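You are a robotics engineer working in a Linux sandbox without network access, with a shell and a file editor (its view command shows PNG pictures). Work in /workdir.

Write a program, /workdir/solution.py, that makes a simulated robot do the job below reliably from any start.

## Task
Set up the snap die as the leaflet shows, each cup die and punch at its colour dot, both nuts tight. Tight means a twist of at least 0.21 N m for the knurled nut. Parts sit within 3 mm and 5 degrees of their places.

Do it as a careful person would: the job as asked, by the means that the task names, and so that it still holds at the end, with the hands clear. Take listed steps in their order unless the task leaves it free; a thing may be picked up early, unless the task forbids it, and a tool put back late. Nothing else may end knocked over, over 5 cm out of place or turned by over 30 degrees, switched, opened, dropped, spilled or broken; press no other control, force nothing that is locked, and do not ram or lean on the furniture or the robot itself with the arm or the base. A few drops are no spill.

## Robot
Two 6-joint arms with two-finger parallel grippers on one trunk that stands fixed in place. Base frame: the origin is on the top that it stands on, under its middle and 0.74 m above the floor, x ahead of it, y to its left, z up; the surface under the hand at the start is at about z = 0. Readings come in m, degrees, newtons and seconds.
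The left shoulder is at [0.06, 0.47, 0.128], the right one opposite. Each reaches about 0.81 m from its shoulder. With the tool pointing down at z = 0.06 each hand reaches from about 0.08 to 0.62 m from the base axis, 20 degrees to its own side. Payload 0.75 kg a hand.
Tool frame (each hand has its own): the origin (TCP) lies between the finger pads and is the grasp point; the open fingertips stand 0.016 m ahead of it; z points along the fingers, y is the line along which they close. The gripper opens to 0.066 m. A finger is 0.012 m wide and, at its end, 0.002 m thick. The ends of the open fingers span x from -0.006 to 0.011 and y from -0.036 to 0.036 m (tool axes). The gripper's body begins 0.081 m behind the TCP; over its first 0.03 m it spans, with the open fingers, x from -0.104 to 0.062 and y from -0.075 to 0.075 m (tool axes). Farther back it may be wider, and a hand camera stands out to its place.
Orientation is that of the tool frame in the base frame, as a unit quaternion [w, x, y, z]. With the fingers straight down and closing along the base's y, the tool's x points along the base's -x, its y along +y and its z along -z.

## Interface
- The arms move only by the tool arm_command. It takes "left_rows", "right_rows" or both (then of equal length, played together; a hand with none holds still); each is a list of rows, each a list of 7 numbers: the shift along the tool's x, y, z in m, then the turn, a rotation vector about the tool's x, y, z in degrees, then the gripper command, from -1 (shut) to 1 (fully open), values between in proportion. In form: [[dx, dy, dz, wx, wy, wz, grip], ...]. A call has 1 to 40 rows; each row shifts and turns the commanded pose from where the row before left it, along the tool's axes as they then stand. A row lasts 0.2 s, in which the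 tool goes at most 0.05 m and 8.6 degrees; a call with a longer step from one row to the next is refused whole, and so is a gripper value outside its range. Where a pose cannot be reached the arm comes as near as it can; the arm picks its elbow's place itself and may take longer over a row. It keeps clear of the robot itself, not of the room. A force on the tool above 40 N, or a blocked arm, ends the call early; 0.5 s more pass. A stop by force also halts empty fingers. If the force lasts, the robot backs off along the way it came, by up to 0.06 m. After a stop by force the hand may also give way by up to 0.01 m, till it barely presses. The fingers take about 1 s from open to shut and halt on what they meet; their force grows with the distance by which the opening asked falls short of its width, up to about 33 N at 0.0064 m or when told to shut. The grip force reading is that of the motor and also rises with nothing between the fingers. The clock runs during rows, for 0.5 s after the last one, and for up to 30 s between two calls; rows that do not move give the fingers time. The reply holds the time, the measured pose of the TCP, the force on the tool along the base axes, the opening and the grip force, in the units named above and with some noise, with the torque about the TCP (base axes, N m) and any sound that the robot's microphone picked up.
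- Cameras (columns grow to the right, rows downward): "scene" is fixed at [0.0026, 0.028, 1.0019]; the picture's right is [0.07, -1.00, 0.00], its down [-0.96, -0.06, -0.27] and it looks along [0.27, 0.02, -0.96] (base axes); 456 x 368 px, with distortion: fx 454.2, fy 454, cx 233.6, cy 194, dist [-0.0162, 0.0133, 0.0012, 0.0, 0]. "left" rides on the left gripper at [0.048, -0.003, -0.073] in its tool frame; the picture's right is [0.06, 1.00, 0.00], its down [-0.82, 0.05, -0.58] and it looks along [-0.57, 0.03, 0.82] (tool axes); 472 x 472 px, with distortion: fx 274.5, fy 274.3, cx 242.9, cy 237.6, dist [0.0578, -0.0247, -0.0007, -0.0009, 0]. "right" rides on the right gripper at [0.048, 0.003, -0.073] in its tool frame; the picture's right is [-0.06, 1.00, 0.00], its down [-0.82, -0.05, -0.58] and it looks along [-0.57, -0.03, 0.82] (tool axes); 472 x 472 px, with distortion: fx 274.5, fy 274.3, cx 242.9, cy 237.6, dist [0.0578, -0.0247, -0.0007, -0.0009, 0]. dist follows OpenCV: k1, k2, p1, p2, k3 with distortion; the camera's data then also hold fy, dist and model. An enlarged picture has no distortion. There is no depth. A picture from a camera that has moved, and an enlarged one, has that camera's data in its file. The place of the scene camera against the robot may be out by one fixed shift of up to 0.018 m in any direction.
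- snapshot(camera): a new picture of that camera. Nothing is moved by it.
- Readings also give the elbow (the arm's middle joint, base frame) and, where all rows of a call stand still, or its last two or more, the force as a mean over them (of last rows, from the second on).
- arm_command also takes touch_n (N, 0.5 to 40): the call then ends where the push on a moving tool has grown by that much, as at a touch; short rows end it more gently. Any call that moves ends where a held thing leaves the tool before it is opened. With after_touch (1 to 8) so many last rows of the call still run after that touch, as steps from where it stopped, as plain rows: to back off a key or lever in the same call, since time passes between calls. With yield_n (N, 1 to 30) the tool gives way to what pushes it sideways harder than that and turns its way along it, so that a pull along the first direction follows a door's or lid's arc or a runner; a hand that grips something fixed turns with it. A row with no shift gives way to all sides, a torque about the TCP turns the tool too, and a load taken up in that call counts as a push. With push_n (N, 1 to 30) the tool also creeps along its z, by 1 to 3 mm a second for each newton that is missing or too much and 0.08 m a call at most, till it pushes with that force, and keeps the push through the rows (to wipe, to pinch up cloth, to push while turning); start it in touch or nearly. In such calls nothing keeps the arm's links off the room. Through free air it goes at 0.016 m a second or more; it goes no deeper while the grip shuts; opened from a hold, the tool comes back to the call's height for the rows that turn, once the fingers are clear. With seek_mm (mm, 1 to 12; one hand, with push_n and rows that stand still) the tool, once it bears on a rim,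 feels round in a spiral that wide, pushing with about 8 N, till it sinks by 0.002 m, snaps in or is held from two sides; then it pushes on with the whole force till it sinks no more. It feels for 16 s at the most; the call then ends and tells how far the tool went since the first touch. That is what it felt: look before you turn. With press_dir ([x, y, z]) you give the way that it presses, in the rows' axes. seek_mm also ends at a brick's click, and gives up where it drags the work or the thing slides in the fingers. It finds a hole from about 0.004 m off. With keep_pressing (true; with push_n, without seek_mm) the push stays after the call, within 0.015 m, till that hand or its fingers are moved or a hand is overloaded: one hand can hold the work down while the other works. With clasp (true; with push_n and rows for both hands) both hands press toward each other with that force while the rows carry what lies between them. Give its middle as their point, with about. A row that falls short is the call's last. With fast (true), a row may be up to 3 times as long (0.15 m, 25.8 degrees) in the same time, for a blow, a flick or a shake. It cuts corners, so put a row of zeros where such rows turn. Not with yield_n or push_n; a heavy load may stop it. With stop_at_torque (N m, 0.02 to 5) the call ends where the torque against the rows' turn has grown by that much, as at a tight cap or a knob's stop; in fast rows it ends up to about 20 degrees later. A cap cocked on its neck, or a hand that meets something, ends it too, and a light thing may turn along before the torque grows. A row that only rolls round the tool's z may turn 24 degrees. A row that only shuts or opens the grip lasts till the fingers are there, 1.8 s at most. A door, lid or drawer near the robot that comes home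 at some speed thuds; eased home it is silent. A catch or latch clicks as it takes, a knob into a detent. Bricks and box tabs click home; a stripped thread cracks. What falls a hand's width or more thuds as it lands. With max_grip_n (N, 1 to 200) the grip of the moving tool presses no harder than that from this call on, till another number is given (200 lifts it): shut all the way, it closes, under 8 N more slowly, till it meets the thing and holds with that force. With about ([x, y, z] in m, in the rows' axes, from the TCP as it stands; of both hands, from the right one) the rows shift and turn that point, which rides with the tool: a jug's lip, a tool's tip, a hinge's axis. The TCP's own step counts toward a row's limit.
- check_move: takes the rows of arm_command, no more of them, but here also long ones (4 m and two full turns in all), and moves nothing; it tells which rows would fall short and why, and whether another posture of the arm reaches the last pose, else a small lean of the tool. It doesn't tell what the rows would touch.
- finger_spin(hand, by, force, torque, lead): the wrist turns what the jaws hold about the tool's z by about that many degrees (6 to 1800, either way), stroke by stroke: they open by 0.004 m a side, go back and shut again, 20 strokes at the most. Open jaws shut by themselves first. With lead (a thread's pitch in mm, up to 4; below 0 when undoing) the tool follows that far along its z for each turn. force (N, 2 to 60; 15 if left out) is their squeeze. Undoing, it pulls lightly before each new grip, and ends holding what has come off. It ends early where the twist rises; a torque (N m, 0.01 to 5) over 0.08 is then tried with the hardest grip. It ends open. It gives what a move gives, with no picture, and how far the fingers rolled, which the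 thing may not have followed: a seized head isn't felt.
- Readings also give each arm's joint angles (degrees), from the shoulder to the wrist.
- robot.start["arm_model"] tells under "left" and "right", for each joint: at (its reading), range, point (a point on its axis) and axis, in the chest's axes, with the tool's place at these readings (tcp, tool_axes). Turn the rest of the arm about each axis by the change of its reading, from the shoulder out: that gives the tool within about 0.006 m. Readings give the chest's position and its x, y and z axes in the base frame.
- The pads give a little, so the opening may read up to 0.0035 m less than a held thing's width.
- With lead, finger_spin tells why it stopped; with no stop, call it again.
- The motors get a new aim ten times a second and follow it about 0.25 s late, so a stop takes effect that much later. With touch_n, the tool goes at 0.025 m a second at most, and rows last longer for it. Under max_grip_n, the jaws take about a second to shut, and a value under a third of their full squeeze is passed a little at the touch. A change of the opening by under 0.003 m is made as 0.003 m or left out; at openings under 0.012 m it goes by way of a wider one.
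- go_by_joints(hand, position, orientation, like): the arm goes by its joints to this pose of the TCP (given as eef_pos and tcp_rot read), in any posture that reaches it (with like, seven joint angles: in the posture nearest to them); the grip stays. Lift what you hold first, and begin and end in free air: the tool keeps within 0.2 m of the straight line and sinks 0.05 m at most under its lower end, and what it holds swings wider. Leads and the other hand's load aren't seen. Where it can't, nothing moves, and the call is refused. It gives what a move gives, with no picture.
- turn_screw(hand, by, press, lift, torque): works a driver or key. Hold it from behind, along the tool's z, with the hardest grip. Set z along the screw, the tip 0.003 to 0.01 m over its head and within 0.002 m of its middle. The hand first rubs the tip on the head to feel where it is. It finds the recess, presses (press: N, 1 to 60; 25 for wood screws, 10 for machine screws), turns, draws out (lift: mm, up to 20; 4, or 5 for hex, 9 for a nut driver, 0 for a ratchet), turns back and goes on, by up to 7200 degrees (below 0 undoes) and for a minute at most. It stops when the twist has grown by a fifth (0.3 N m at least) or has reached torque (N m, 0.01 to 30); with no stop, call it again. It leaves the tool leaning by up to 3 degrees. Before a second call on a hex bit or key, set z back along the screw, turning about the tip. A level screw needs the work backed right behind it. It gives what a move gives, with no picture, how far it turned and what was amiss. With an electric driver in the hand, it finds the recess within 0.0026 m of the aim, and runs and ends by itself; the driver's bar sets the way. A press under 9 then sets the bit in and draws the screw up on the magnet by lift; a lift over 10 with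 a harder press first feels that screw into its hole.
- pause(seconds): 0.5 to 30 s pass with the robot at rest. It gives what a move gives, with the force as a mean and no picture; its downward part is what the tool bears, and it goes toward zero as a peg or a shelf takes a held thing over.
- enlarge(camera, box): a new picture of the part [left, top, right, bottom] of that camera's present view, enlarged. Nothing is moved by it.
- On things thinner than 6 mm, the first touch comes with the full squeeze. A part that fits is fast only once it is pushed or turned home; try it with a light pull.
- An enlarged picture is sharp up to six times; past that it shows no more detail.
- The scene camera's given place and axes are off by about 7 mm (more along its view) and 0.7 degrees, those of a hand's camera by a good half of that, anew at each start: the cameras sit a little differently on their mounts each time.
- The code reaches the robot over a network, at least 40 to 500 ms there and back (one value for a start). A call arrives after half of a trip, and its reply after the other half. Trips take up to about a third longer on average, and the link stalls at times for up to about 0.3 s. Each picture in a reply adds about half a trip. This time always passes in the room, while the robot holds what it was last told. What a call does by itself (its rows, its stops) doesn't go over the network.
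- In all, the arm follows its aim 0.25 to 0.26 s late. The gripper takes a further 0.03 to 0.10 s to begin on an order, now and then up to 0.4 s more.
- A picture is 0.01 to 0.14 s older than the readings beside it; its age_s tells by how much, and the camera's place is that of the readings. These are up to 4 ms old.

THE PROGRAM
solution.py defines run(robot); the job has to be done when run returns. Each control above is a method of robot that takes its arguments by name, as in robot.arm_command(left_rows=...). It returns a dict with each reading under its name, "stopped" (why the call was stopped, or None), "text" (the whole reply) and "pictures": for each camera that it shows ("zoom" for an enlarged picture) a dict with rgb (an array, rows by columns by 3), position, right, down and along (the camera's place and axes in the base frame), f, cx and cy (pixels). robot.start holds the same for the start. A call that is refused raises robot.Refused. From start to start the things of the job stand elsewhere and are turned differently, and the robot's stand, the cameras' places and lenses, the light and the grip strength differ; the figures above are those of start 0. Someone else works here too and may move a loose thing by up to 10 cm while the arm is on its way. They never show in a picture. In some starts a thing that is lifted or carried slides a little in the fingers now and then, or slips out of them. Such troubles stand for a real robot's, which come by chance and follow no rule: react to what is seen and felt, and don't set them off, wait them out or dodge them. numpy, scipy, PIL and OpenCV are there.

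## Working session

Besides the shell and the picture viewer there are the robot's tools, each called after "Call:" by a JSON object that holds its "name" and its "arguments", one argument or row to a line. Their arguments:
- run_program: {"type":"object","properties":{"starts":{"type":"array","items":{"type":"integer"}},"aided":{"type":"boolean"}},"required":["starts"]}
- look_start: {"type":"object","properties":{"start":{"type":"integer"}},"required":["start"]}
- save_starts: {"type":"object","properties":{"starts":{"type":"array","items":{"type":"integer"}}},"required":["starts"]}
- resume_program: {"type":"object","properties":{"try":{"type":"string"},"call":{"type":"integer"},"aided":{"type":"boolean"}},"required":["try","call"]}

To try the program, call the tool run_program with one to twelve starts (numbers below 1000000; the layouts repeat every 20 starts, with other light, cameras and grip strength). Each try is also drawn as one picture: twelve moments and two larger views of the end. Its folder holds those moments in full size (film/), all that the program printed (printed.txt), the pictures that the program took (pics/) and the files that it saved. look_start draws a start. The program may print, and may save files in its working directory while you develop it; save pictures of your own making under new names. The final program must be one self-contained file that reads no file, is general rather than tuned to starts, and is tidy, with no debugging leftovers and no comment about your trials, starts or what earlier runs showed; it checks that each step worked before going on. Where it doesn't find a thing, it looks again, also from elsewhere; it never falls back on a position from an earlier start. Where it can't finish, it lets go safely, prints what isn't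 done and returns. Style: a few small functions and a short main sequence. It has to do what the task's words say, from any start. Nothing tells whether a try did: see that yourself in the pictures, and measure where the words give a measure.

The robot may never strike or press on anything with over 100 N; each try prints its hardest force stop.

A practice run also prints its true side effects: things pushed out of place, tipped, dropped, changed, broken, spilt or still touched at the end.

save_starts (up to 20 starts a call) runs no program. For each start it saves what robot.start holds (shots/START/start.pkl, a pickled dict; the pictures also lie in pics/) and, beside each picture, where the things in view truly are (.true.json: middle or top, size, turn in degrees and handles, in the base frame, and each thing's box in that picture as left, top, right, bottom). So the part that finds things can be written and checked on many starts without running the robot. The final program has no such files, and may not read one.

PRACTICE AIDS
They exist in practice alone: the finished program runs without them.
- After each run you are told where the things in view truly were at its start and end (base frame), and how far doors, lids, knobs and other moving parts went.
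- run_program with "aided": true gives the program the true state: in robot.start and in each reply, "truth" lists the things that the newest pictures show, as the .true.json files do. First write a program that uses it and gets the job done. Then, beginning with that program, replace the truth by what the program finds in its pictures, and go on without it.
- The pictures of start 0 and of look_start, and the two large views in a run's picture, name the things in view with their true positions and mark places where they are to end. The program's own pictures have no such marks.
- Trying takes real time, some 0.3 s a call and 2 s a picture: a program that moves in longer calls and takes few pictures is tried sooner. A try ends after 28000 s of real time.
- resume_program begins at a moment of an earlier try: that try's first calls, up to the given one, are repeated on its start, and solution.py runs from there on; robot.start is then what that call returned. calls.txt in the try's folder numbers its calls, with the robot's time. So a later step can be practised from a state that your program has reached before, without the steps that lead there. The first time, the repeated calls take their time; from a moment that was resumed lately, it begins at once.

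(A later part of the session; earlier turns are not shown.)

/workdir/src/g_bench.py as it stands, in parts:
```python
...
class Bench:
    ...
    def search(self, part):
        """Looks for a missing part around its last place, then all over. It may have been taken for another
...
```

Call:
{"name": "run_program", "arguments": {
  "starts": [4008,4009,4010,4011,4012,4013,4014,4015,4016,4017,4018,4019],
  "aided": false
}}

```text
start 4008: the program ran to its end; ended at 1438 s after 526 calls; force stops 0; side effects: none; picture: runs/047_start4008/film.png
truly, at the start (base frame, m): cup die middle [0.178, 0.252, 0.013], turned 93.0 degrees; snap punch middle [0.419, -0.327, 0.034], turned -112.0 degrees; cup die middle [0.146, 0.168, 0.013], turned 52.0 degrees; snap punch middle [0.384, -0.116, 0.034], turned -166.0 degrees; cup die middle [0.282, 0.366, 0.022], turned 156.0 degrees; snap punch middle [0.347, -0.291, 0.034], turned 128.0 degrees; die spring middle [0.342, 0.332, 0.032], turned -77.0 degrees; die spring middle [0.34, 0.276, 0.032], turned 155.0 degrees; edge guide middle [0.169, -0.008, 0.007], turned -88.0 degrees; punch plate middle [0.464, -0.051, 0.024], turned 88.0 degrees; knurled nut middle [0.212, -0.17, 0.016], turned -23.0 degrees; knurled nut middle [0.292, -0.28, 0.016], turned -76.0 degrees; die bolster middle [0.315, 0.005, 0.057], turned -90.0 degrees; snap die kit board middle [0.345, 0.005, 0.025], turned -90.0 degrees; snap die leaflet middle [0.623, 0.034, 0.133], turned -90.0 degrees
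truly, at the end (base frame, m): cup die middle [0.307, 0.039, 0.033], turned 92.0 degrees; snap punch middle [0.307, 0.039, 0.079], turned 175.0 degrees; cup die middle [0.307, 0.005, 0.033], turned 102.0 degrees; snap punch middle [0.307, 0.005, 0.079], turned -124.0 degrees; cup die middle [0.307, -0.029, 0.033], turned 50.0 degrees; snap punch middle [0.307, -0.028, 0.079], turned 168.0 degrees; die spring middle [0.307, 0.09, 0.053], turned -76.0 degrees; die spring middle [0.307, -0.08, 0.053], turned 154.0 degrees; edge guide middle [0.344, 0.005, 0.038], turned 90.0 degrees; punch plate middle [0.307, 0.005, 0.084], turned 90.0 degrees; knurled nut middle [0.307, 0.09, 0.099], turned 7.0 degrees; knurled nut middle [0.307, -0.08, 0.099], turned -146.0 degrees; orange t-shirt middle [0.351, -0.518, 0.038], its own corners (two of the hem, then the upper outer ends) [[0.359, -0.598, 0.006], [0.347, -0.527, 0.005], [0.449, -0.469, 0.005], [0.275, -0.573, 0.005]], the middle of its top edge [0.375, -0.431, 0.012], 20% lying open; pressing basket middle [0.36, -0.522, 0.05], turned 0.0 degrees; die bolster middle [0.315, 0.005, 0.057], turned -90.0 degrees; snap die kit board middle [0.345, 0.005, 0.025], turned -90.0 degrees
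green cup die: it is not where it was
The snap die is set up.

start 4009: the program ran to its end; ended at 1266 s after 477 calls; force stops 0; side effects: none; picture: runs/047_start4009/film.png
truly, at the start (base frame, m): cup die middle [0.23, 0.223, 0.022], turned 101.0 degrees; snap punch middle [0.314, -0.347, 0.034], turned -25.0 degrees; cup die middle [0.262, 0.145, 0.022], turned -99.0 degrees; snap punch middle [0.417, -0.208, 0.034], turned -61.0 degrees; cup die middle [0.237, 0.305, 0.022], turned -29.0 degrees; snap punch middle [0.426, -0.318, 0.034], turned -12.0 degrees; die spring middle [0.401, 0.296, 0.032], turned -69.0 degrees; die spring middle [0.391, 0.128, 0.032], turned -124.0 degrees; edge guide middle [0.132, -0.046, 0.007], turned 110.0 degrees; punch plate middle [0.435, -0.045, 0.025], turned -90.0 degrees; knurled nut middle [0.213, -0.214, 0.016], turned -107.0 degrees; knurled nut middle [0.26, -0.306, 0.016], turned -100.0 degrees; die bolster middle [0.315, -0.045, 0.057], turned -90.0 degrees; snap die kit board middle [0.345, -0.045, 0.025], turned -90.0 degrees; snap die leaflet middle [0.618, -0.025, 0.133], turned -88.0 degrees
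truly, at the end (base frame, m): cup die middle [0.307, -0.011, 0.033], turned 29.0 degrees; snap punch middle [0.306, -0.012, 0.079], turned 24.0 degrees; cup die middle [0.307, -0.046, 0.033], turned 30.0 degrees; snap punch middle [0.306, -0.046, 0.079], turned -43.0 degrees; cup die middle [0.306, -0.08, 0.033], turned -164.0 degrees; snap punch middle [0.306, -0.08, 0.079], turned -12.0 degrees; die spring middle [0.306, 0.039, 0.053], turned -75.0 degrees; edge guide middle [0.343, -0.046, 0.038], turned 90.0 degrees; punch plate middle [0.306, -0.046, 0.084], turned -90.0 degrees; knurled nut middle [0.307, 0.039, 0.099], turned -165.0 degrees; knurled nut middle [0.306, -0.131, 0.099], turned -137.0 degrees; orange t-shirt middle [0.351, -0.568, 0.038], its own corners (two of the hem, then the upper outer ends) [[0.359, -0.648, 0.006], [0.348, -0.576, 0.005], [0.449, -0.519, 0.005], [0.275, -0.623, 0.005]], the middle of its top edge [0.375, -0.48, 0.012], 20% lying open; pressing basket middle [0.36, -0.572, 0.05], turned 0.0 degrees; die bolster middle [0.315, -0.046, 0.057], turned -90.0 degrees; snap die kit board middle [0.345, -0.045, 0.025], turned -90.0 degrees
The snap die is set up.

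start 4010: the program ran to its end; ended at 1299 s after 520 calls; force stops 0; side effects: none; picture: runs/047_start4010/film.png
truly, at the start (base frame, m): cup die middle [0.175, 0.226, 0.013], turned -177.0 degrees; cup die middle [0.244, 0.145, 0.022], turned -23.0 degrees; snap punch middle [0.444, -0.202, 0.034], turned 26.0 degrees; cup die middle [0.221, 0.295, 0.022], turned -20.0 degrees; snap punch middle [0.429, -0.274, 0.034], turned -67.0 degrees; die spring middle [0.415, 0.324, 0.032], turned -169.0 degrees; die spring middle [0.331, 0.14, 0.032], turned -34.0 degrees; edge guide middle [0.164, -0.165, 0.012], turned 119.0 degrees; punch plate middle [0.427, 0.126, 0.017], turned 110.0 degrees; knurled nut middle [0.238, -0.219, 0.016], turned -149.0 degrees; knurled nut middle [0.257, -0.271, 0.016], turned 60.0 degrees; die bolster middle [0.315, -0.045, 0.057], turned -90.0 degrees; snap die kit board middle [0.345, -0.045, 0.025], turned -90.0 degrees; snap die leaflet middle [0.616, -0.07, 0.133], turned -91.0 degrees
truly, at the end (base frame, m): cup die middle [0.306, -0.01, 0.033], turned 83.0 degrees; snap punch middle [0.306, -0.01, 0.079], turned 75.0 degrees; cup die middle [0.306, -0.045, 0.033], turned -45.0 degrees; snap punch middle [0.306, -0.045, 0.079], turned 4.0 degrees; cup die middle [0.306, -0.078, 0.033], turned -138.0 degrees; snap punch middle [0.306, -0.079, 0.079], turned -107.0 degrees; die spring middle [0.306, 0.04, 0.053], turned -149.0 degrees; edge guide middle [0.343, -0.045, 0.038], turned 90.0 degrees; punch plate middle [0.306, -0.044, 0.084], turned 90.0 degrees; knurled nut middle [0.307, 0.04, 0.099], turned 112.0 degrees; knurled nut middle [0.306, -0.13, 0.099], turned -6.0 degrees;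 orange t-shirt middle [0.351, -0.568, 0.038], its own corners (two of the hem, then the upper outer ends) [[0.359, -0.648, 0.006], [0.347, -0.577, 0.005], [0.449, -0.519, 0.005], [0.275, -0.623, 0.005]], the middle of its top edge [0.375, -0.481, 0.012], 20% lying open; pressing basket middle [0.36, -0.572, 0.05], turned 0.0 degrees; die bolster middle [0.315, -0.045, 0.057], turned -90.0 degrees; snap die kit board middle [0.345, -0.045, 0.025], turned -90.0 degrees
truly, parts that move: tagging gun trigger slides from 0 (shut) to 14 (open) mm: -0 at the start, -0 to -0 on the way, -0 at the end
The snap die is set up.

start 4011: the program ran to its end; ended at 1153 s after 484 calls; force stops 0; side effects: none; picture: runs/047_start4011/film.png
truly, at the start (base frame, m): cup die middle [0.168, 0.185, 0.013], turned 131.0 degrees; snap punch middle [0.383, -0.402, 0.034], turned 23.0 degrees; cup die middle [0.278, 0.098, 0.022], turned -33.0 degrees; snap punch middle [0.328, -0.179, 0.034], turned -25.0 degrees; cup die middle [0.219, 0.254, 0.022], turned 65.0 degrees; snap punch middle [0.364, -0.32, 0.036], turned 139.0 degrees; die spring middle [0.339, 0.305, 0.032], turned 41.0 degrees; die spring middle [0.406, 0.203, 0.032], turned 16.0 degrees; edge guide middle [0.23, -0.243, 0.016], turned -99.0 degrees; punch plate middle [0.456, -0.18, 0.022], turned -84.0 degrees; knurled nut middle [0.175, -0.241, 0.011], turned -47.0 degrees; die bolster middle [0.315, -0.045, 0.057], turned -90.0 degrees; snap die kit board middle [0.345, -0.045, 0.025], turned -90.0 degrees; snap die leaflet middle [0.612, -0.045, 0.133], turned -90.0 degrees
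truly, at the end (base frame, m): cup die middle [0.307, -0.011, 0.033], turned 59.0 degrees; snap punch middle [0.307, -0.011, 0.079], turned 10.0 degrees; cup die middle [0.307, -0.045, 0.033], turned 1.0 degrees; snap punch middle [0.306, -0.045, 0.079], turned -5.0 degrees; cup die middle [0.307, -0.079, 0.033], turned 164.0 degrees; snap punch middle [0.306, -0.079, 0.079], turned 141.0 degrees; die spring middle [0.307, 0.04, 0.053], turned 51.0 degrees; edge guide middle [0.343, -0.045, 0.038], turned -90.0 degrees; punch plate middle [0.307, -0.044, 0.084], turned -90.0 degrees; knurled nut middle [0.307, 0.04, 0.099], turned -173.0 degrees; knurled nut middle [0.307, -0.13, 0.099], turned -7.0 degrees; orange t-shirt middle [0.351, -0.568, 0.038], its own corners (two of the hem, then the upper outer ends) [[0.359, -0.648, 0.006], [0.347, -0.577, 0.005], [0.449, -0.519, 0.005], [0.275, -0.623, 0.005]], the middle of its top edge [0.375, -0.481, 0.012], 20% lying open; pressing basket middle [0.36, -0.572, 0.05], turned 0.0 degrees; die bolster middle [0.315, -0.045, 0.057], turned -90.0 degrees; snap die kit board middle [0.345, -0.045, 0.025], turned -90.0 degrees
spring: it slipped out of the fingers
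The snap die is set up.

start 4012: the program ran to its end; ended at 1238 s after 521 calls; force stops 0; side effects: none; picture: runs/047_start4012/film.png
truly, at the start (base frame, m): cup die middle [0.197, 0.17, 0.022], turned 20.0 degrees; snap punch middle [0.344, -0.36, 0.034], turned -10.0 degrees; cup die middle [0.254, 0.122, 0.022], turned 170.0 degrees; snap punch middle [0.43, -0.198, 0.034], turned 64.0 degrees; cup die middle [0.274, 0.28, 0.022], turned 119.0 degrees; snap punch middle [0.312, -0.28, 0.034], turned 18.0 degrees; die spring middle [0.325, 0.336, 0.032], turned 36.0 degrees; die spring middle [0.401, 0.154, 0.032], turned -123.0 degrees; edge guide middle [0.176, -0.185, 0.015], turned -40.0 degrees; punch plate middle [0.435, 0.009, 0.025], turned 85.0 degrees; knurled nut middle [0.285, -0.225, 0.016], turned -90.0 degrees; knurled nut middle [0.256, -0.33, 0.016], turned 173.0 degrees; die bolster middle [0.315, -0.045, 0.057], turned -90.0 degrees; snap die kit board middle [0.345, -0.045, 0.025], turned -90.0 degrees; snap die leaflet middle [0.612, -0.045, 0.133], turned -90.0 degrees
truly, at the end (base frame, m): cup die middle [0.307, -0.011, 0.033], turned 38.0 degrees; snap punch middle [0.306, -0.012, 0.079], turned -73.0 degrees; cup die middle [0.306, -0.045, 0.033], turned 106.0 degrees; snap punch middle [0.306, -0.045, 0.079], turned 66.0 degrees; cup die middle [0.306, -0.079, 0.033], turned -171.0 degrees; snap punch middle [0.307, -0.079, 0.079], turned 15.0 degrees; die spring middle [0.307, 0.04, 0.053], turned 55.0 degrees; die spring middle [0.306, -0.13, 0.053], turned 175.0 degrees; edge guide middle [0.343, -0.045, 0.038], turned 90.0 degrees; punch plate middle [0.306, -0.045, 0.084], turned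 90.0 degrees; knurled nut middle [0.307, 0.04, 0.099], turned -35.0 degrees; knurled nut middle [0.307, -0.13, 0.099], turned 105.0 degrees; orange t-shirt middle [0.351, -0.568, 0.038], its own corners (two of the hem, then the upper outer ends) [[0.359, -0.648, 0.006], [0.347, -0.577, 0.005], [0.449, -0.519, 0.005], [0.275, -0.623, 0.005]], the middle of its top edge [0.375, -0.481, 0.012], 20% lying open; pressing basket middle [0.36, -0.572, 0.05], turned 0.0 degrees; die bolster middle [0.315, -0.045, 0.057], turned -90.0 degrees; snap die kit board middle [0.345, -0.045, 0.025], turned -90.0 degrees
yellow punch: it slipped out of the fingers
green punch: it slipped out of the fingers
nut: it is not where it was
The snap die is set up.

start 4013: the program ran to its end; ended at 1109 s after 443 calls; force stops 0; side effects: none; picture: runs/047_start4013/film.png
truly, at the start (base frame, m): cup die middle [0.178, 0.185, 0.013], turned -116.0 degrees; snap punch middle [0.339, -0.421, 0.034], turned -64.0 degrees; cup die middle [0.247, 0.12, 0.022], turned 101.0 degrees; snap punch middle [0.334, -0.25, 0.034], turned 95.0 degrees; cup die middle [0.206, 0.233, 0.022], turned -69.0 degrees; snap punch middle [0.357, -0.325, 0.034], turned 140.0 degrees; die spring middle [0.475, 0.178, 0.032], turned 176.0 degrees; die spring middle [0.333, 0.24, 0.032], turned -81.0 degrees; edge guide middle [0.191, -0.077, 0.016], turned -69.0 degrees; punch plate middle [0.447, 0.029, 0.024], turned -110.0 degrees; knurled nut middle [0.206, -0.236, 0.016], turned 141.0 degrees; knurled nut middle [0.247, -0.305, 0.016], turned -173.0 degrees; die bolster middle [0.315, -0.045, 0.057], turned -90.0 degrees; snap die kit board middle [0.345, -0.045, 0.025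], turned -90.0 degrees; snap die leaflet middle [0.618, -0.029, 0.133], turned -88.0 degrees
truly, at the end (base frame, m): cup die middle [0.307, -0.011, 0.033], turned 144.0 degrees; snap punch middle [0.307, -0.012, 0.079], turned 86.0 degrees; cup die middle [0.307, -0.045, 0.033], turned 73.0 degrees; snap punch middle [0.307, -0.045, 0.079], turned 105.0 degrees; cup die middle [0.306, -0.079, 0.033], turned -168.0 degrees; snap punch middle [0.307, -0.079, 0.079], turned 100.0 degrees; die spring middle [0.307, 0.039, 0.053], turned -95.0 degrees; edge guide middle [0.344, -0.045, 0.038], turned -90.0 degrees; punch plate middle [0.307, -0.045, 0.084], turned -90.0 degrees; knurled nut middle [0.307, 0.04, 0.099], turned -132.0 degrees; knurled nut middle [0.307, -0.13, 0.099], turned 107.0 degrees; orange t-shirt middle [0.351, -0.568, 0.038], its own corners (two of the hem, then the upper outer ends) [[0.359, -0.648, 0.006], [0.347, -0.577, 0.005], [0.449, -0.519, 0.005], [0.275, -0.623, 0.005]], the middle of its top edge [0.375, -0.481, 0.012], 20% lying open; pressing basket middle [0.36, -0.572, 0.05], turned 0.0 degrees; die bolster middle [0.315, -0.045, 0.057], turned -90.0 degrees; snap die kit board middle [0.345, -0.045, 0.025], turned -90.0 degrees
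The snap die is set up.

start 4014: the program ran to its end; ended at 1901 s after 737 calls; force stops 0; side effects: none; picture: runs/047_start4014/film.png
truly, at the start (base frame, m): cup die middle [0.239, 0.22, 0.022], turned -115.0 degrees; snap punch middle [0.343, -0.335, 0.034], turned 20.0 degrees; cup die middle [0.141, 0.104, 0.013], turned 44.0 degrees; snap punch middle [0.436, -0.183, 0.034], turned -71.0 degrees; cup die middle [0.249, 0.301, 0.022], turned 28.0 degrees; snap punch middle [0.44, -0.267, 0.034], turned -150.0 degrees; die spring middle [0.477, 0.25, 0.032], turned -153.0 degrees; die spring middle [0.329, 0.175, 0.032], turned -76.0 degrees; edge guide middle [0.111, -0.095, 0.007], turned -114.0 degrees; punch plate middle [0.435, -0.045, 0.025], turned -90.0 degrees; knurled nut middle [0.284, -0.244, 0.016], turned 139.0 degrees; knurled nut middle [0.285, -0.295, 0.016], turned -90.0 degrees; die bolster middle [0.315, -0.045, 0.057], turned -90.0 degrees; snap die kit board middle [0.345, -0.045, 0.025], turned -90.0 degrees; snap die leaflet middle [0.612, -0.045, 0.133], turned -90.0 degrees
truly, at the end (base frame, m): cup die middle [0.307, -0.01, 0.033], turned -164.0 degrees; snap punch middle [0.308, -0.011, 0.079], turned 106.0 degrees; cup die middle [0.309, -0.044, 0.033], turned 76.0 degrees; snap punch middle [0.309, -0.044, 0.079], turned 11.0 degrees; cup die middle [0.309, -0.078, 0.033], turned -105.0 degrees; snap punch middle [0.31, -0.078, 0.079], turned -165.0 degrees; die spring middle [0.306, 0.041, 0.053], turned -158.0 degrees; die spring middle [0.31, -0.129, 0.053], turned -79.0 degrees; edge guide middle [0.345, -0.043, 0.038], turned -89.0 degrees; punch plate middle [0.309, -0.044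, 0.084], turned -89.0 degrees; knurled nut middle [0.307, 0.041, 0.099], turned -19.0 degrees; knurled nut middle [0.31, -0.129, 0.099], turned -164.0 degrees; orange t-shirt middle [0.351, -0.568, 0.038], its own corners (two of the hem, then the upper outer ends) [[0.359, -0.648, 0.006], [0.347, -0.577, 0.005], [0.449, -0.519, 0.005], [0.275, -0.623, 0.005]], the middle of its top edge [0.375, -0.481, 0.012], 20% lying open; pressing basket middle [0.36, -0.572, 0.05], turned 0.0 degrees; die bolster middle [0.316, -0.044, 0.057], turned -89.0 degrees; snap die kit board middle [0.345, -0.045, 0.025], turned -90.0 degrees
nut: it slipped out of the fingers
nut: it did not go in
nut: it is not where it was
nut: the grip missed
nut: it is not where it was
The snap die is set up.

start 4015: the program ran to its end; ended at 1938 s after 773 calls; force stops 0; side effects: none; picture: runs/047_start4015/film.png
truly, at the start (base frame, m): cup die middle [0.285, 0.18, 0.024], turned -90.0 degrees; snap punch middle [0.352, -0.334, 0.034], turned -19.0 degrees; cup die middle [0.218, 0.151, 0.022], turned 169.0 degrees; snap punch middle [0.41, -0.137, 0.034], turned -86.0 degrees; cup die middle [0.253, 0.323, 0.022], turned -62.0 degrees; snap punch middle [0.439, -0.285, 0.034], turned -72.0 degrees; die spring middle [0.436, 0.268, 0.032], turned -109.0 degrees; die spring middle [0.349, 0.145, 0.032], turned 65.0 degrees; edge guide middle [0.204, -0.113, 0.016], turned 144.0 degrees; punch plate middle [0.474, 0.042, 0.021], turned -88.0 degrees; knurled nut middle [0.263, -0.19, 0.016], turned -25.0 degrees; knurled nut middle [0.236, -0.24, 0.016], turned -167.0 degrees; die bolster middle [0.315, -0.045, 0.057], turned -90.0 degrees; snap die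 kit board middle [0.345, -0.045, 0.025], turned -90.0 degrees; snap die leaflet middle [0.612, -0.045, 0.133], turned -90.0 degrees
truly, at the end (base frame, m): cup die middle [0.309, -0.009, 0.033], turned -174.0 degrees; snap punch middle [0.308, -0.009, 0.079], turned -33.0 degrees; cup die middle [0.308, -0.044, 0.033], turned -165.0 degrees; snap punch middle [0.308, -0.043, 0.079], turned -111.0 degrees; cup die middle [0.309, -0.077, 0.033], turned -62.0 degrees; snap punch middle [0.309, -0.077, 0.079], turned -98.0 degrees; die spring middle [0.308, 0.042, 0.053], turned -133.0 degrees; die spring middle [0.31, -0.129, 0.053], turned 45.0 degrees; edge guide middle [0.345, -0.043, 0.038], turned 90.0 degrees; punch plate middle [0.308, -0.043, 0.084], turned -90.0 degrees; knurled nut middle [0.308, 0.042, 0.099], turned -57.0 degrees; knurled nut middle [0.309, -0.128, 0.099], turned 170.0 degrees; orange t-shirt middle [0.351, -0.568, 0.038], its own corners (two of the hem, then the upper outer ends) [[0.359, -0.648, 0.006], [0.347, -0.577, 0.005], [0.449, -0.519, 0.005], [0.275, -0.623, 0.005]], the middle of its top edge [0.375, -0.481, 0.012], 20% lying open; pressing basket middle [0.36, -0.572, 0.05], turned 0.0 degrees; die bolster middle [0.317, -0.043, 0.057], turned -90.0 degrees; snap die kit board middle [0.345, -0.045, 0.025], turned -90.0 degrees
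yellow cup die: it does not sit right
The snap die is set up.

start 4016: the program ran to its end; ended at 1076 s after 440 calls; force stops 0; side effects: none; picture: runs/047_start4016/film.png
truly, at the start (base frame, m): cup die middle [0.255, 0.135, 0.022], turned -98.0 degrees; snap punch middle [0.332, -0.419, 0.034], turned 94.0 degrees; cup die middle [0.189, 0.107, 0.022], turned -71.0 degrees; cup die middle [0.228, 0.265, 0.022], turned -84.0 degrees; snap punch middle [0.359, -0.327, 0.034], turned 147.0 degrees; die spring middle [0.348, 0.282, 0.032], turned -139.0 degrees; die spring middle [0.325, 0.131, 0.032], turned 169.0 degrees; edge guide middle [0.179, 0.013, 0.014], turned -74.0 degrees; punch plate middle [0.439, 0.003, 0.024], turned -100.0 degrees; knurled nut middle [0.214, -0.216, 0.016], turned 139.0 degrees; knurled nut middle [0.218, -0.271, 0.016], turned 27.0 degrees; die bolster middle [0.315, -0.045, 0.057], turned -90.0 degrees; snap die kit board middle [0.345, -0.045, 0.025], turned -90.0 degrees; snap die leaflet middle [0.62, -0.03, 0.133], turned -89.0 degrees
truly, at the end (base frame, m): cup die middle [0.307, -0.011, 0.033], turned -150.0 degrees; snap punch middle [0.307, -0.011, 0.079], turned -109.0 degrees; cup die middle [0.307, -0.045, 0.033], turned -151.0 degrees; snap punch middle [0.306, -0.046, 0.079], turned -43.0 degrees; cup die middle [0.307, -0.078, 0.033], turned 165.0 degrees; snap punch middle [0.307, -0.079, 0.079], turned -172.0 degrees; die spring middle [0.307, 0.04, 0.053], turned -129.0 degrees; die spring middle [0.307, -0.129, 0.053], turned -175.0 degrees; edge guide middle [0.344, -0.045, 0.038], turned -90.0 degrees; punch plate middle [0.307, -0.045, 0.084], turned -90.0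 degrees; knurled nut middle [0.307, 0.04, 0.099], turned -10.0 degrees; knurled nut middle [0.307, -0.13, 0.099], turned -37.0 degrees; orange t-shirt middle [0.351, -0.568, 0.038], its own corners (two of the hem, then the upper outer ends) [[0.359, -0.648, 0.006], [0.348, -0.576, 0.005], [0.449, -0.519, 0.005], [0.275, -0.623, 0.005]], the middle of its top edge [0.375, -0.48, 0.012], 20% lying open; pressing basket middle [0.36, -0.572, 0.05], turned 0.0 degrees; die bolster middle [0.315, -0.045, 0.057], turned -90.0 degrees; snap die kit board middle [0.345, -0.045, 0.025], turned -90.0 degrees
nut: it slipped out of the fingers
The snap die is set up.

start 4017: the program ran to its end; ended at 1184 s after 491 calls; force stops 0; side effects: none; picture: runs/047_start4017/film.png
truly, at the start (base frame, m): cup die middle [0.158, 0.116, 0.013], turned 93.0 degrees; snap punch middle [0.307, -0.39, 0.034], turned 85.0 degrees; cup die middle [0.208, 0.092, 0.022], turned 95.0 degrees; snap punch middle [0.309, -0.209, 0.034], turned -84.0 degrees; cup die middle [0.197, 0.233, 0.022], turned 28.0 degrees; snap punch middle [0.355, -0.339, 0.034], turned 116.0 degrees; die spring middle [0.459, 0.271, 0.032], turned -43.0 degrees; die spring middle [0.366, 0.133, 0.032], turned 115.0 degrees; edge guide middle [0.145, -0.007, 0.007], turned 106.0 degrees; punch plate middle [0.427, -0.063, 0.025], turned 103.0 degrees; knurled nut middle [0.221, -0.174, 0.016], turned -47.0 degrees; knurled nut middle [0.187, -0.316, 0.016], turned -49.0 degrees; die bolster middle [0.315, -0.045, 0.057], turned -90.0 degrees; snap die kit board middle [0.345, -0.045, 0.025], turned -90.0 degrees; snap die leaflet middle [0.621, -0.123, 0.133], turned -89.0 degrees
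truly, at the end (base frame, m): cup die middle [0.307, -0.011, 0.033], turned 85.0 degrees; snap punch middle [0.307, -0.011, 0.079], turned 61.0 degrees; cup die middle [0.307, -0.045, 0.033], turned 25.0 degrees; snap punch middle [0.306, -0.045, 0.079], turned -66.0 degrees; cup die middle [0.307, -0.079, 0.033], turned -72.0 degrees; snap punch middle [0.307, -0.078, 0.079], turned 155.0 degrees; die spring middle [0.307, 0.04, 0.053], turned -47.0 degrees; die spring middle [0.307, -0.13, 0.053], turned 95.0 degrees; edge guide middle [0.343, -0.045, 0.038], turned 90.0 degrees; punch plate middle [0.307, -0.045, 0.084], turned 90.0 degrees; knurled nut middle [0.307, 0.04, 0.099], turned -22.0 degrees; knurled nut middle [0.307, -0.13, 0.099], turned -116.0 degrees; orange t-shirt middle [0.351, -0.568, 0.038], its own corners (two of the hem, then the upper outer ends) [[0.359, -0.648, 0.006], [0.347, -0.577, 0.005], [0.449, -0.519, 0.005], [0.275, -0.623, 0.005]], the middle of its top edge [0.375, -0.481, 0.012], 20% lying open; pressing basket middle [0.36, -0.572, 0.05], turned 0.0 degrees; die bolster middle [0.315, -0.045, 0.057], turned -90.0 degrees; snap die kit board middle [0.345, -0.045, 0.025], turned -90.0 degrees
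The snap die is set up.

start 4018: the program ran to its end; ended at 1472 s after 518 calls; force stops 0; side effects: none; picture: runs/047_start4018/film.png
truly, at the start (base frame, m): cup die middle [0.175, 0.18, 0.013], turned 43.0 degrees; snap punch middle [0.313, -0.362, 0.034], turned -99.0 degrees; cup die middle [0.197, 0.11, 0.022], turned 66.0 degrees; snap punch middle [0.333, -0.244, 0.034], turned 68.0 degrees; cup die middle [0.296, 0.303, 0.022], turned -138.0 degrees; snap punch middle [0.339, -0.305, 0.034], turned 176.0 degrees; die spring middle [0.487, 0.227, 0.032], turned -166.0 degrees; die spring middle [0.394, 0.118, 0.032], turned 149.0 degrees; edge guide middle [0.183, -0.044, 0.016], turned 151.0 degrees; punch plate middle [0.442, -0.13, 0.024], turned 100.0 degrees; knurled nut middle [0.158, -0.241, 0.007], turned 147.0 degrees; knurled nut middle [0.242, -0.321, 0.016], turned 4.0 degrees; die bolster middle [0.315, -0.045, 0.057], turned -90.0 degrees; snap die kit board middle [0.345, -0.045, 0.025], turned -90.0 degrees; snap die leaflet middle [0.621, -0.072, 0.133], turned -90.0 degrees
truly, at the end (base frame, m): cup die middle [0.307, -0.01, 0.033], turned 61.0 degrees; snap punch middle [0.307, -0.01, 0.079], turned -149.0 degrees; cup die middle [0.307, -0.044, 0.033], turned 89.0 degrees; snap punch middle [0.307, -0.044, 0.079], turned 83.0 degrees; cup die middle [0.306, -0.078, 0.033], turned 135.0 degrees; snap punch middle [0.306, -0.078, 0.079], turned 178.0 degrees; die spring middle [0.307, 0.04, 0.053], turned -156.0 degrees; die spring middle [0.306, -0.129, 0.053], turned 121.0 degrees; edge guide middle [0.343, -0.045, 0.038], turned -90.0 degrees; punch plate middle [0.307, -0.044, 0.084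], turned 90.0 degrees; knurled nut middle [0.307, 0.04, 0.099], turned -176.0 degrees; knurled nut middle [0.307, -0.13, 0.099], turned -11.0 degrees; orange t-shirt middle [0.351, -0.568, 0.038], its own corners (two of the hem, then the upper outer ends) [[0.359, -0.648, 0.006], [0.348, -0.576, 0.005], [0.449, -0.519, 0.005], [0.275, -0.623, 0.005]], the middle of its top edge [0.375, -0.48, 0.012], 20% lying open; pressing basket middle [0.36, -0.572, 0.05], turned 0.0 degrees; die bolster middle [0.315, -0.045, 0.057], turned -90.0 degrees; snap die kit board middle [0.345, -0.045, 0.025], turned -90.0 degrees
green cup die: it slipped out of the fingers
punch plate: it slipped out of the fingers
The snap die is set up.

start 4019: the program ran to its end; ended at 1230 s after 456 calls; force stops 0; side effects: none; picture: runs/047_start4019/film.png
truly, at the start (base frame, m): cup die middle [0.228, 0.136, 0.022], turned 123.0 degrees; snap punch middle [0.347, -0.373, 0.034], turned 134.0 degrees; cup die middle [0.175, 0.097, 0.013], turned -34.0 degrees; snap punch middle [0.333, -0.18, 0.034], turned 69.0 degrees; cup die middle [0.204, 0.196, 0.022], turned -34.0 degrees; snap punch middle [0.331, -0.279, 0.034], turned 116.0 degrees; die spring middle [0.314, 0.324, 0.032], turned -85.0 degrees; die spring middle [0.354, 0.112, 0.032], turned -4.0 degrees; edge guide middle [0.186, -0.134, 0.016], turned 177.0 degrees; punch plate middle [0.414, 0.006, 0.025], turned -79.0 degrees; knurled nut middle [0.279, -0.206, 0.016], turned -94.0 degrees; knurled nut middle [0.198, -0.268, 0.016], turned -115.0 degrees; die bolster middle [0.315, -0.045, 0.057], turned -90.0 degrees; snap die kit board middle [0.345, -0.045, 0.025], turned -90.0 degrees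; snap die leaflet middle [0.616, -0.044, 0.133], turned -89.0 degrees
truly, at the end (base frame, m): cup die middle [0.307, -0.011, 0.033], turned 126.0 degrees; snap punch middle [0.307, -0.011, 0.079], turned 64.0 degrees; cup die middle [0.307, -0.045, 0.033], turned -82.0 degrees; snap punch middle [0.308, -0.044, 0.079], turned 76.0 degrees; cup die middle [0.306, -0.078, 0.033], turned -104.0 degrees; snap punch middle [0.307, -0.079, 0.079], turned 115.0 degrees; die spring middle [0.307, 0.04, 0.053], turned -74.0 degrees; edge guide middle [0.344, -0.045, 0.038], turned -90.0 degrees; punch plate middle [0.307, -0.045, 0.084], turned -90.0 degrees; knurled nut middle [0.307, 0.04, 0.099], turned -159.0 degrees; knurled nut middle [0.307, -0.13, 0.099], turned 180.0 degrees; orange t-shirt middle [0.351, -0.568, 0.038], its own corners (two of the hem, then the upper outer ends) [[0.359, -0.648, 0.006], [0.347, -0.577, 0.005], [0.449, -0.519, 0.005], [0.275, -0.623, 0.005]], the middle of its top edge [0.375, -0.481, 0.012], 20% lying open; pressing basket middle [0.36, -0.572, 0.05], turned 0.0 degrees; die bolster middle [0.315, -0.045, 0.057], turned -90.0 degrees; snap die kit board middle [0.345, -0.045, 0.025], turned -90.0 degrees
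The snap die is set up.
```

```bash
cd /workdir && md5sum solution.py final_047.py && ls runs/047_start4009 runs/047_start4009/film && ls runs/047_start4009/pics | tail -8
```

```text
b4465644f7f7ddf398b765965c216f9c  solution.py
b4465644f7f7ddf398b765965c216f9c  final_047.py
runs/047_start4009:
calls.txt
film
film.png
pics
printed.txt
solution.py

runs/047_start4009/film:
00_0s.png
01_38s.png
02_82s.png
03_110s.png
04_209s.png
05_299s.png
06_424s.png
07_587s.png
08_814s.png
09_959s.png
10_1125s.png
11_1266s.png
452_right.json
452_right.png
524_right.json
524_right.png
526_right.json
526_right.png
530_left.json
530_left.png
```

View /workdir/runs/047_start4009/film.png

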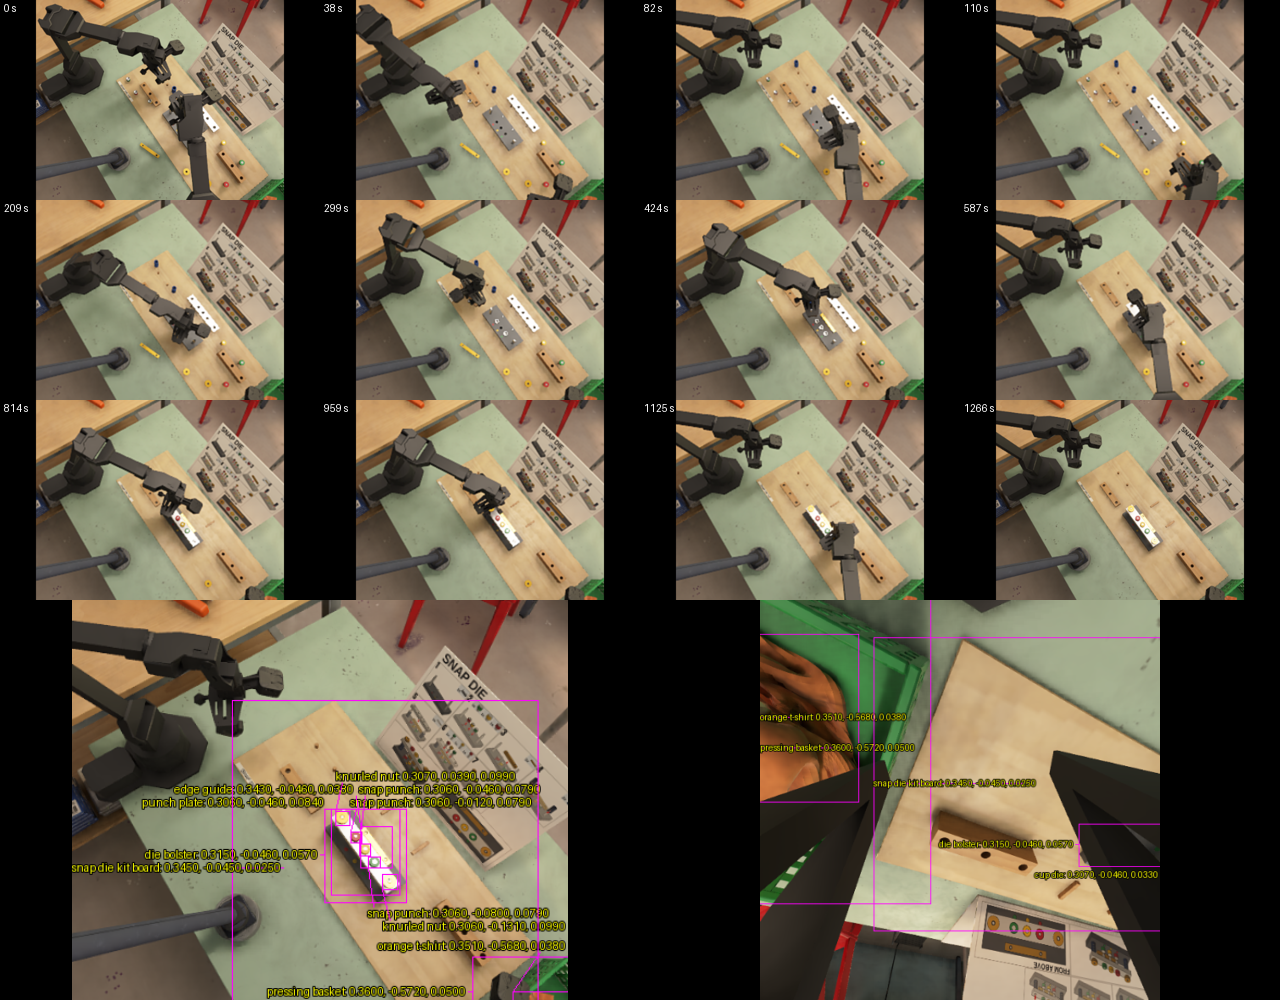

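```bash
cd /workdir && mkdir -p v && python - <<'E'
import glob, re, cv2, numpy as np
for name, starts in (('end_a', range(4008, 4014)), ('end_b', range(4014, 4020))):
    tiles = []
    for s in starts:
        fs = sorted(glob.glob(f'runs/047_start{s}/pics/*.png'), key=lambda f: int(re.search(r'/(\d+)_', f.split('pics')[1])[1]))[-2:]
        fs.sort(key=lambda f: 'right' in f)
        for f in fs:
            im = cv2.imread(f)[40:300, 60:420]
            im = cv2.resize(im, None, fx=1.25, fy=1.25, interpolation=cv2.INTER_CUBIC)
            cv2.putText(im, f"{s} {f.split('/')[-1]}", (4, 16), 0, .55, (255, 255, 255), 2)
            tiles.append(im)
    rows = [np.hstack(tiles[i:i + 4]) for i in range(0, 12, 4)]
    cv2.imwrite(f'v/{name}.png', np.vstack(rows))
E
```

```text
(no output)
```

View /workdir/v/end_a.png

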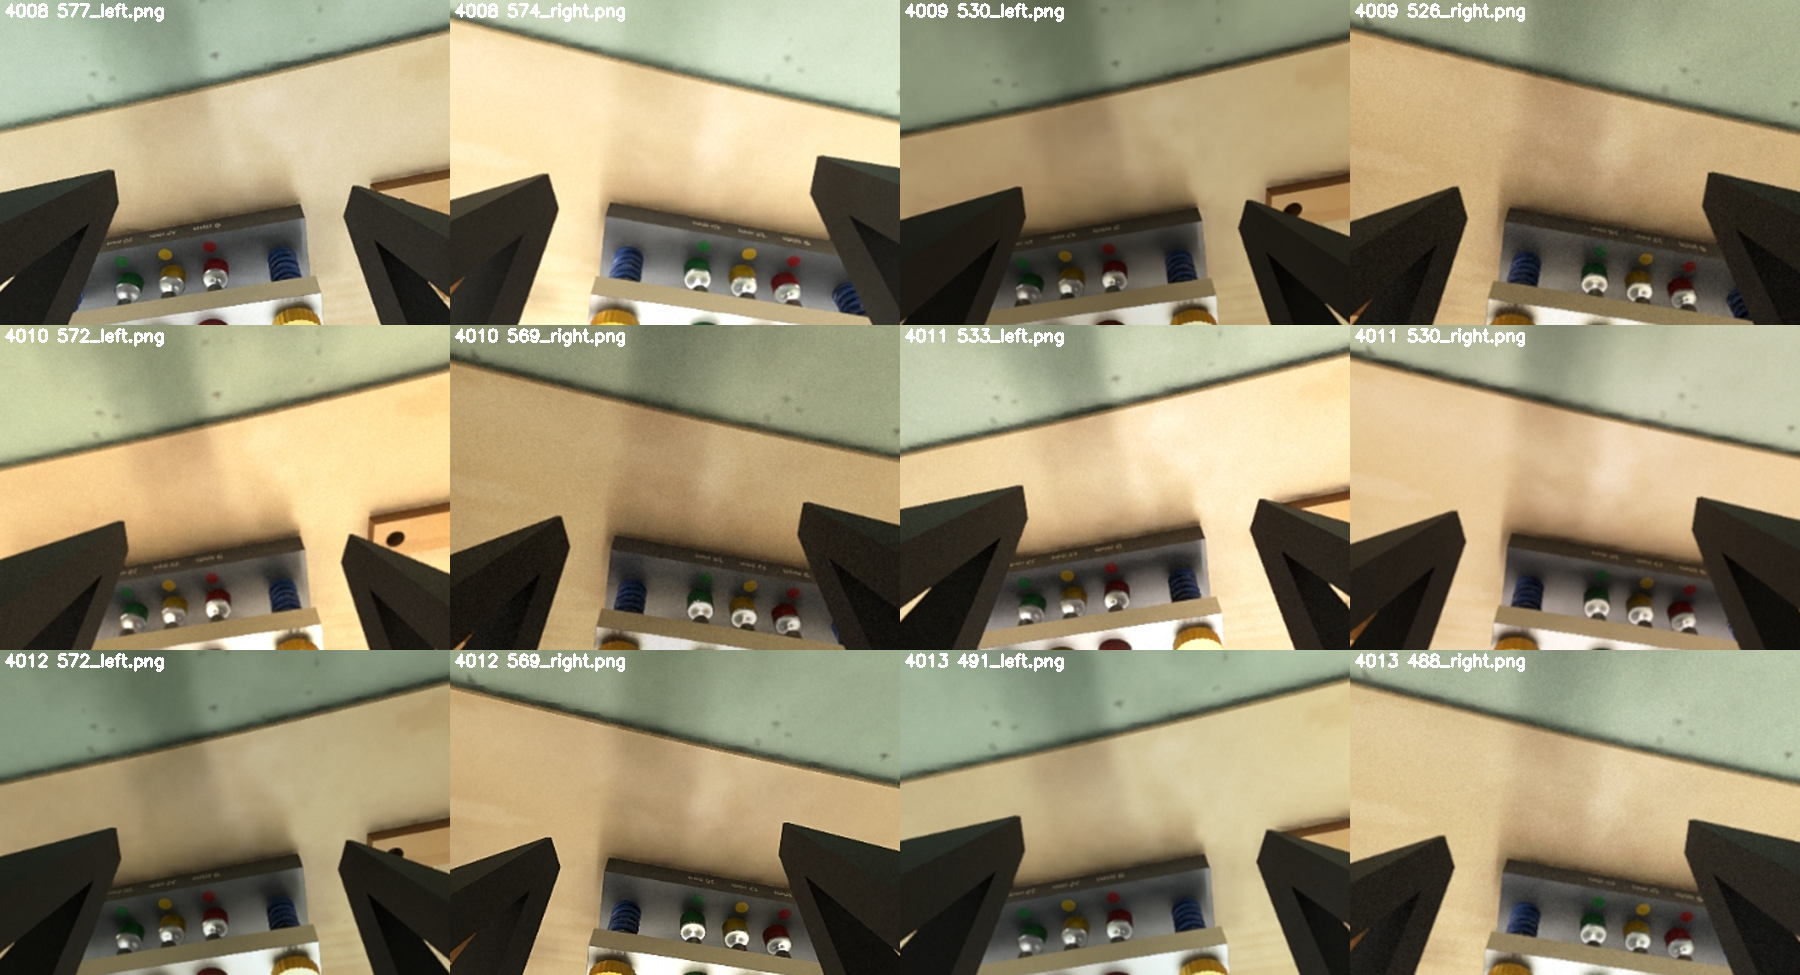

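View /workdir/v/end_b.png

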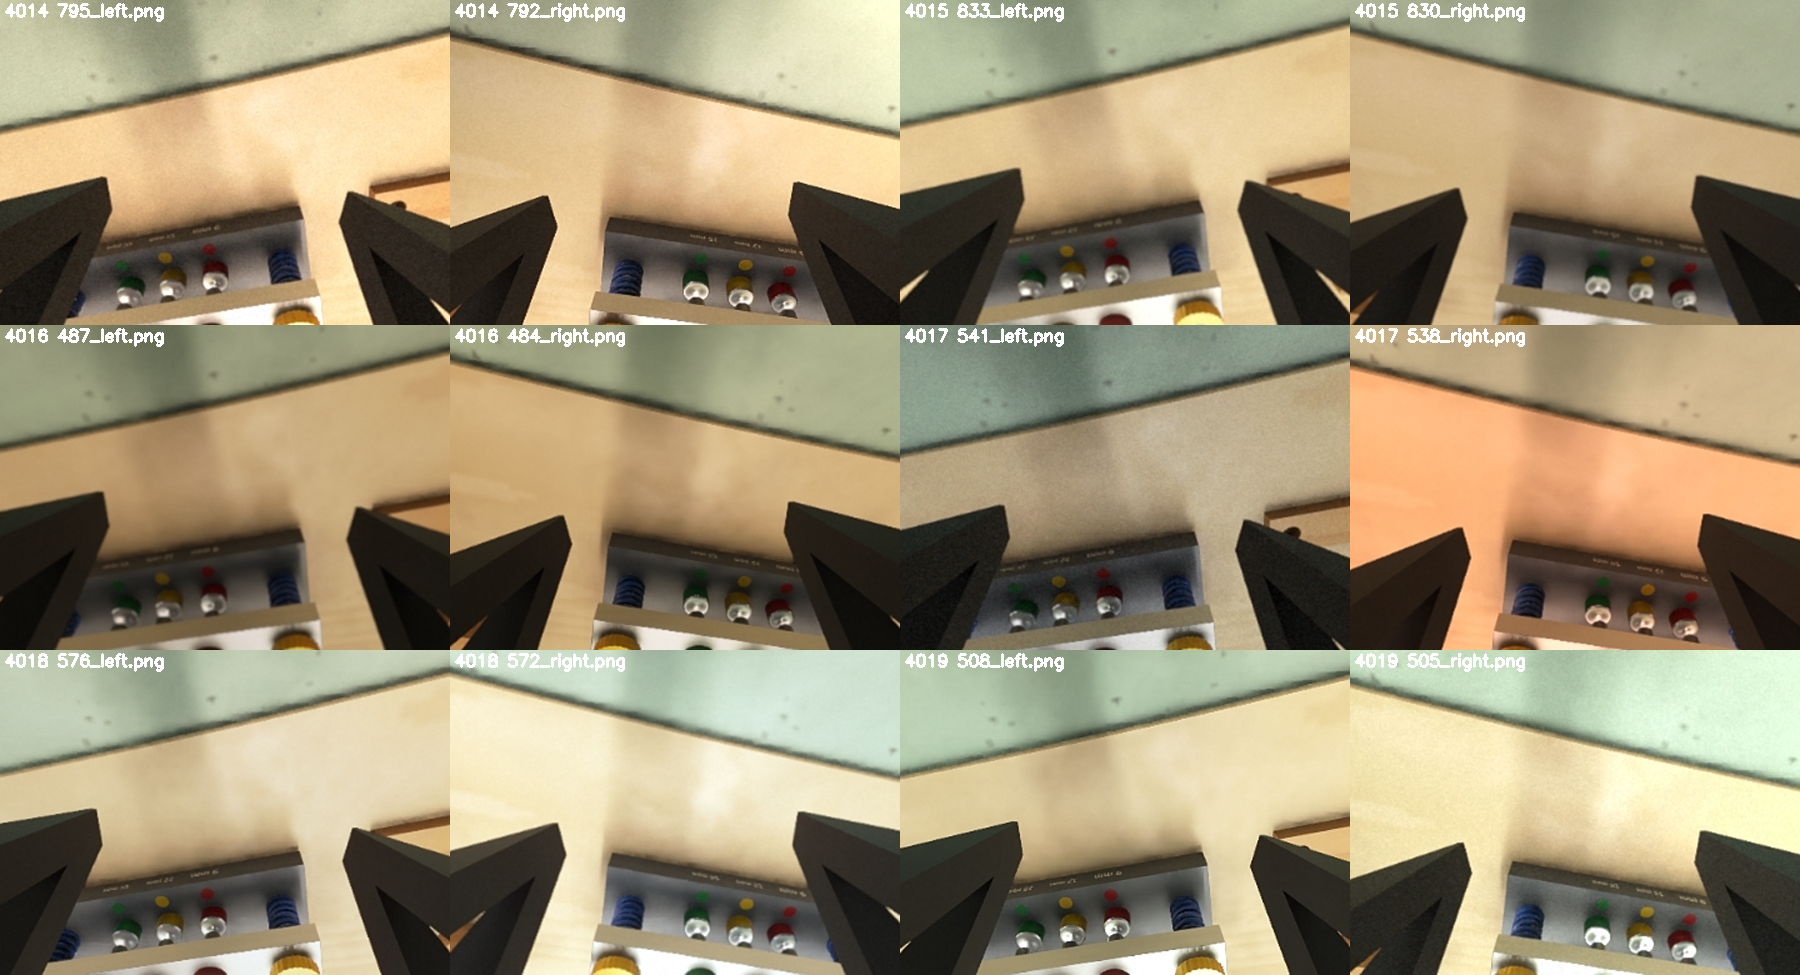

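```bash
cd /workdir && python - <<'E'
import glob, re, cv2, numpy as np
tiles = []
for s in range(4008, 4020):
    fs = sorted(glob.glob(f'runs/047_start{s}/pics/*.png'), key=lambda f: int(re.search(r'/(\d+)_', f.split('pics')[1])[1]))[-2:]
    f = [f for f in fs if 'right' in f][0]
    im = cv2.resize(cv2.imread(f)[190:370, 140:440], None, fx=1.3, fy=1.3, interpolation=cv2.INTER_CUBIC)
    cv2.putText(im, f"{s}", (4, 16), 0, .55, (255, 255, 255), 2)
    tiles.append(im)
cv2.imwrite('v/end_c.png', np.vstack([np.hstack(tiles[i:i + 4]) for i in range(0, 12, 4)]))
E
sed -n '1,3p;430,445p' runs/047_start4013/calls.txt | cut -c1-260; wc -l runs/047_start4013/calls.txt
```

```text
1 4.5 s arm_command
2 8.9 s arm_command
3 9.1 s snapshot
430 1078.8 s arm_command
431 1079.7 s arm_command
432 1080.6 s arm_command
433 1081.5 s arm_command
434 1082.5 s arm_command
435 1084.0 s arm_command
436 1086.7 s arm_command
437 1086.8 s snapshot
438 1091.7 s arm_command
439 1091.8 s snapshot
440 1098.0 s arm_command
441 1102.5 s arm_command
442 1102.7 s snapshot
443 1109.1 s arm_command
443 runs/047_start4013/calls.txt
```

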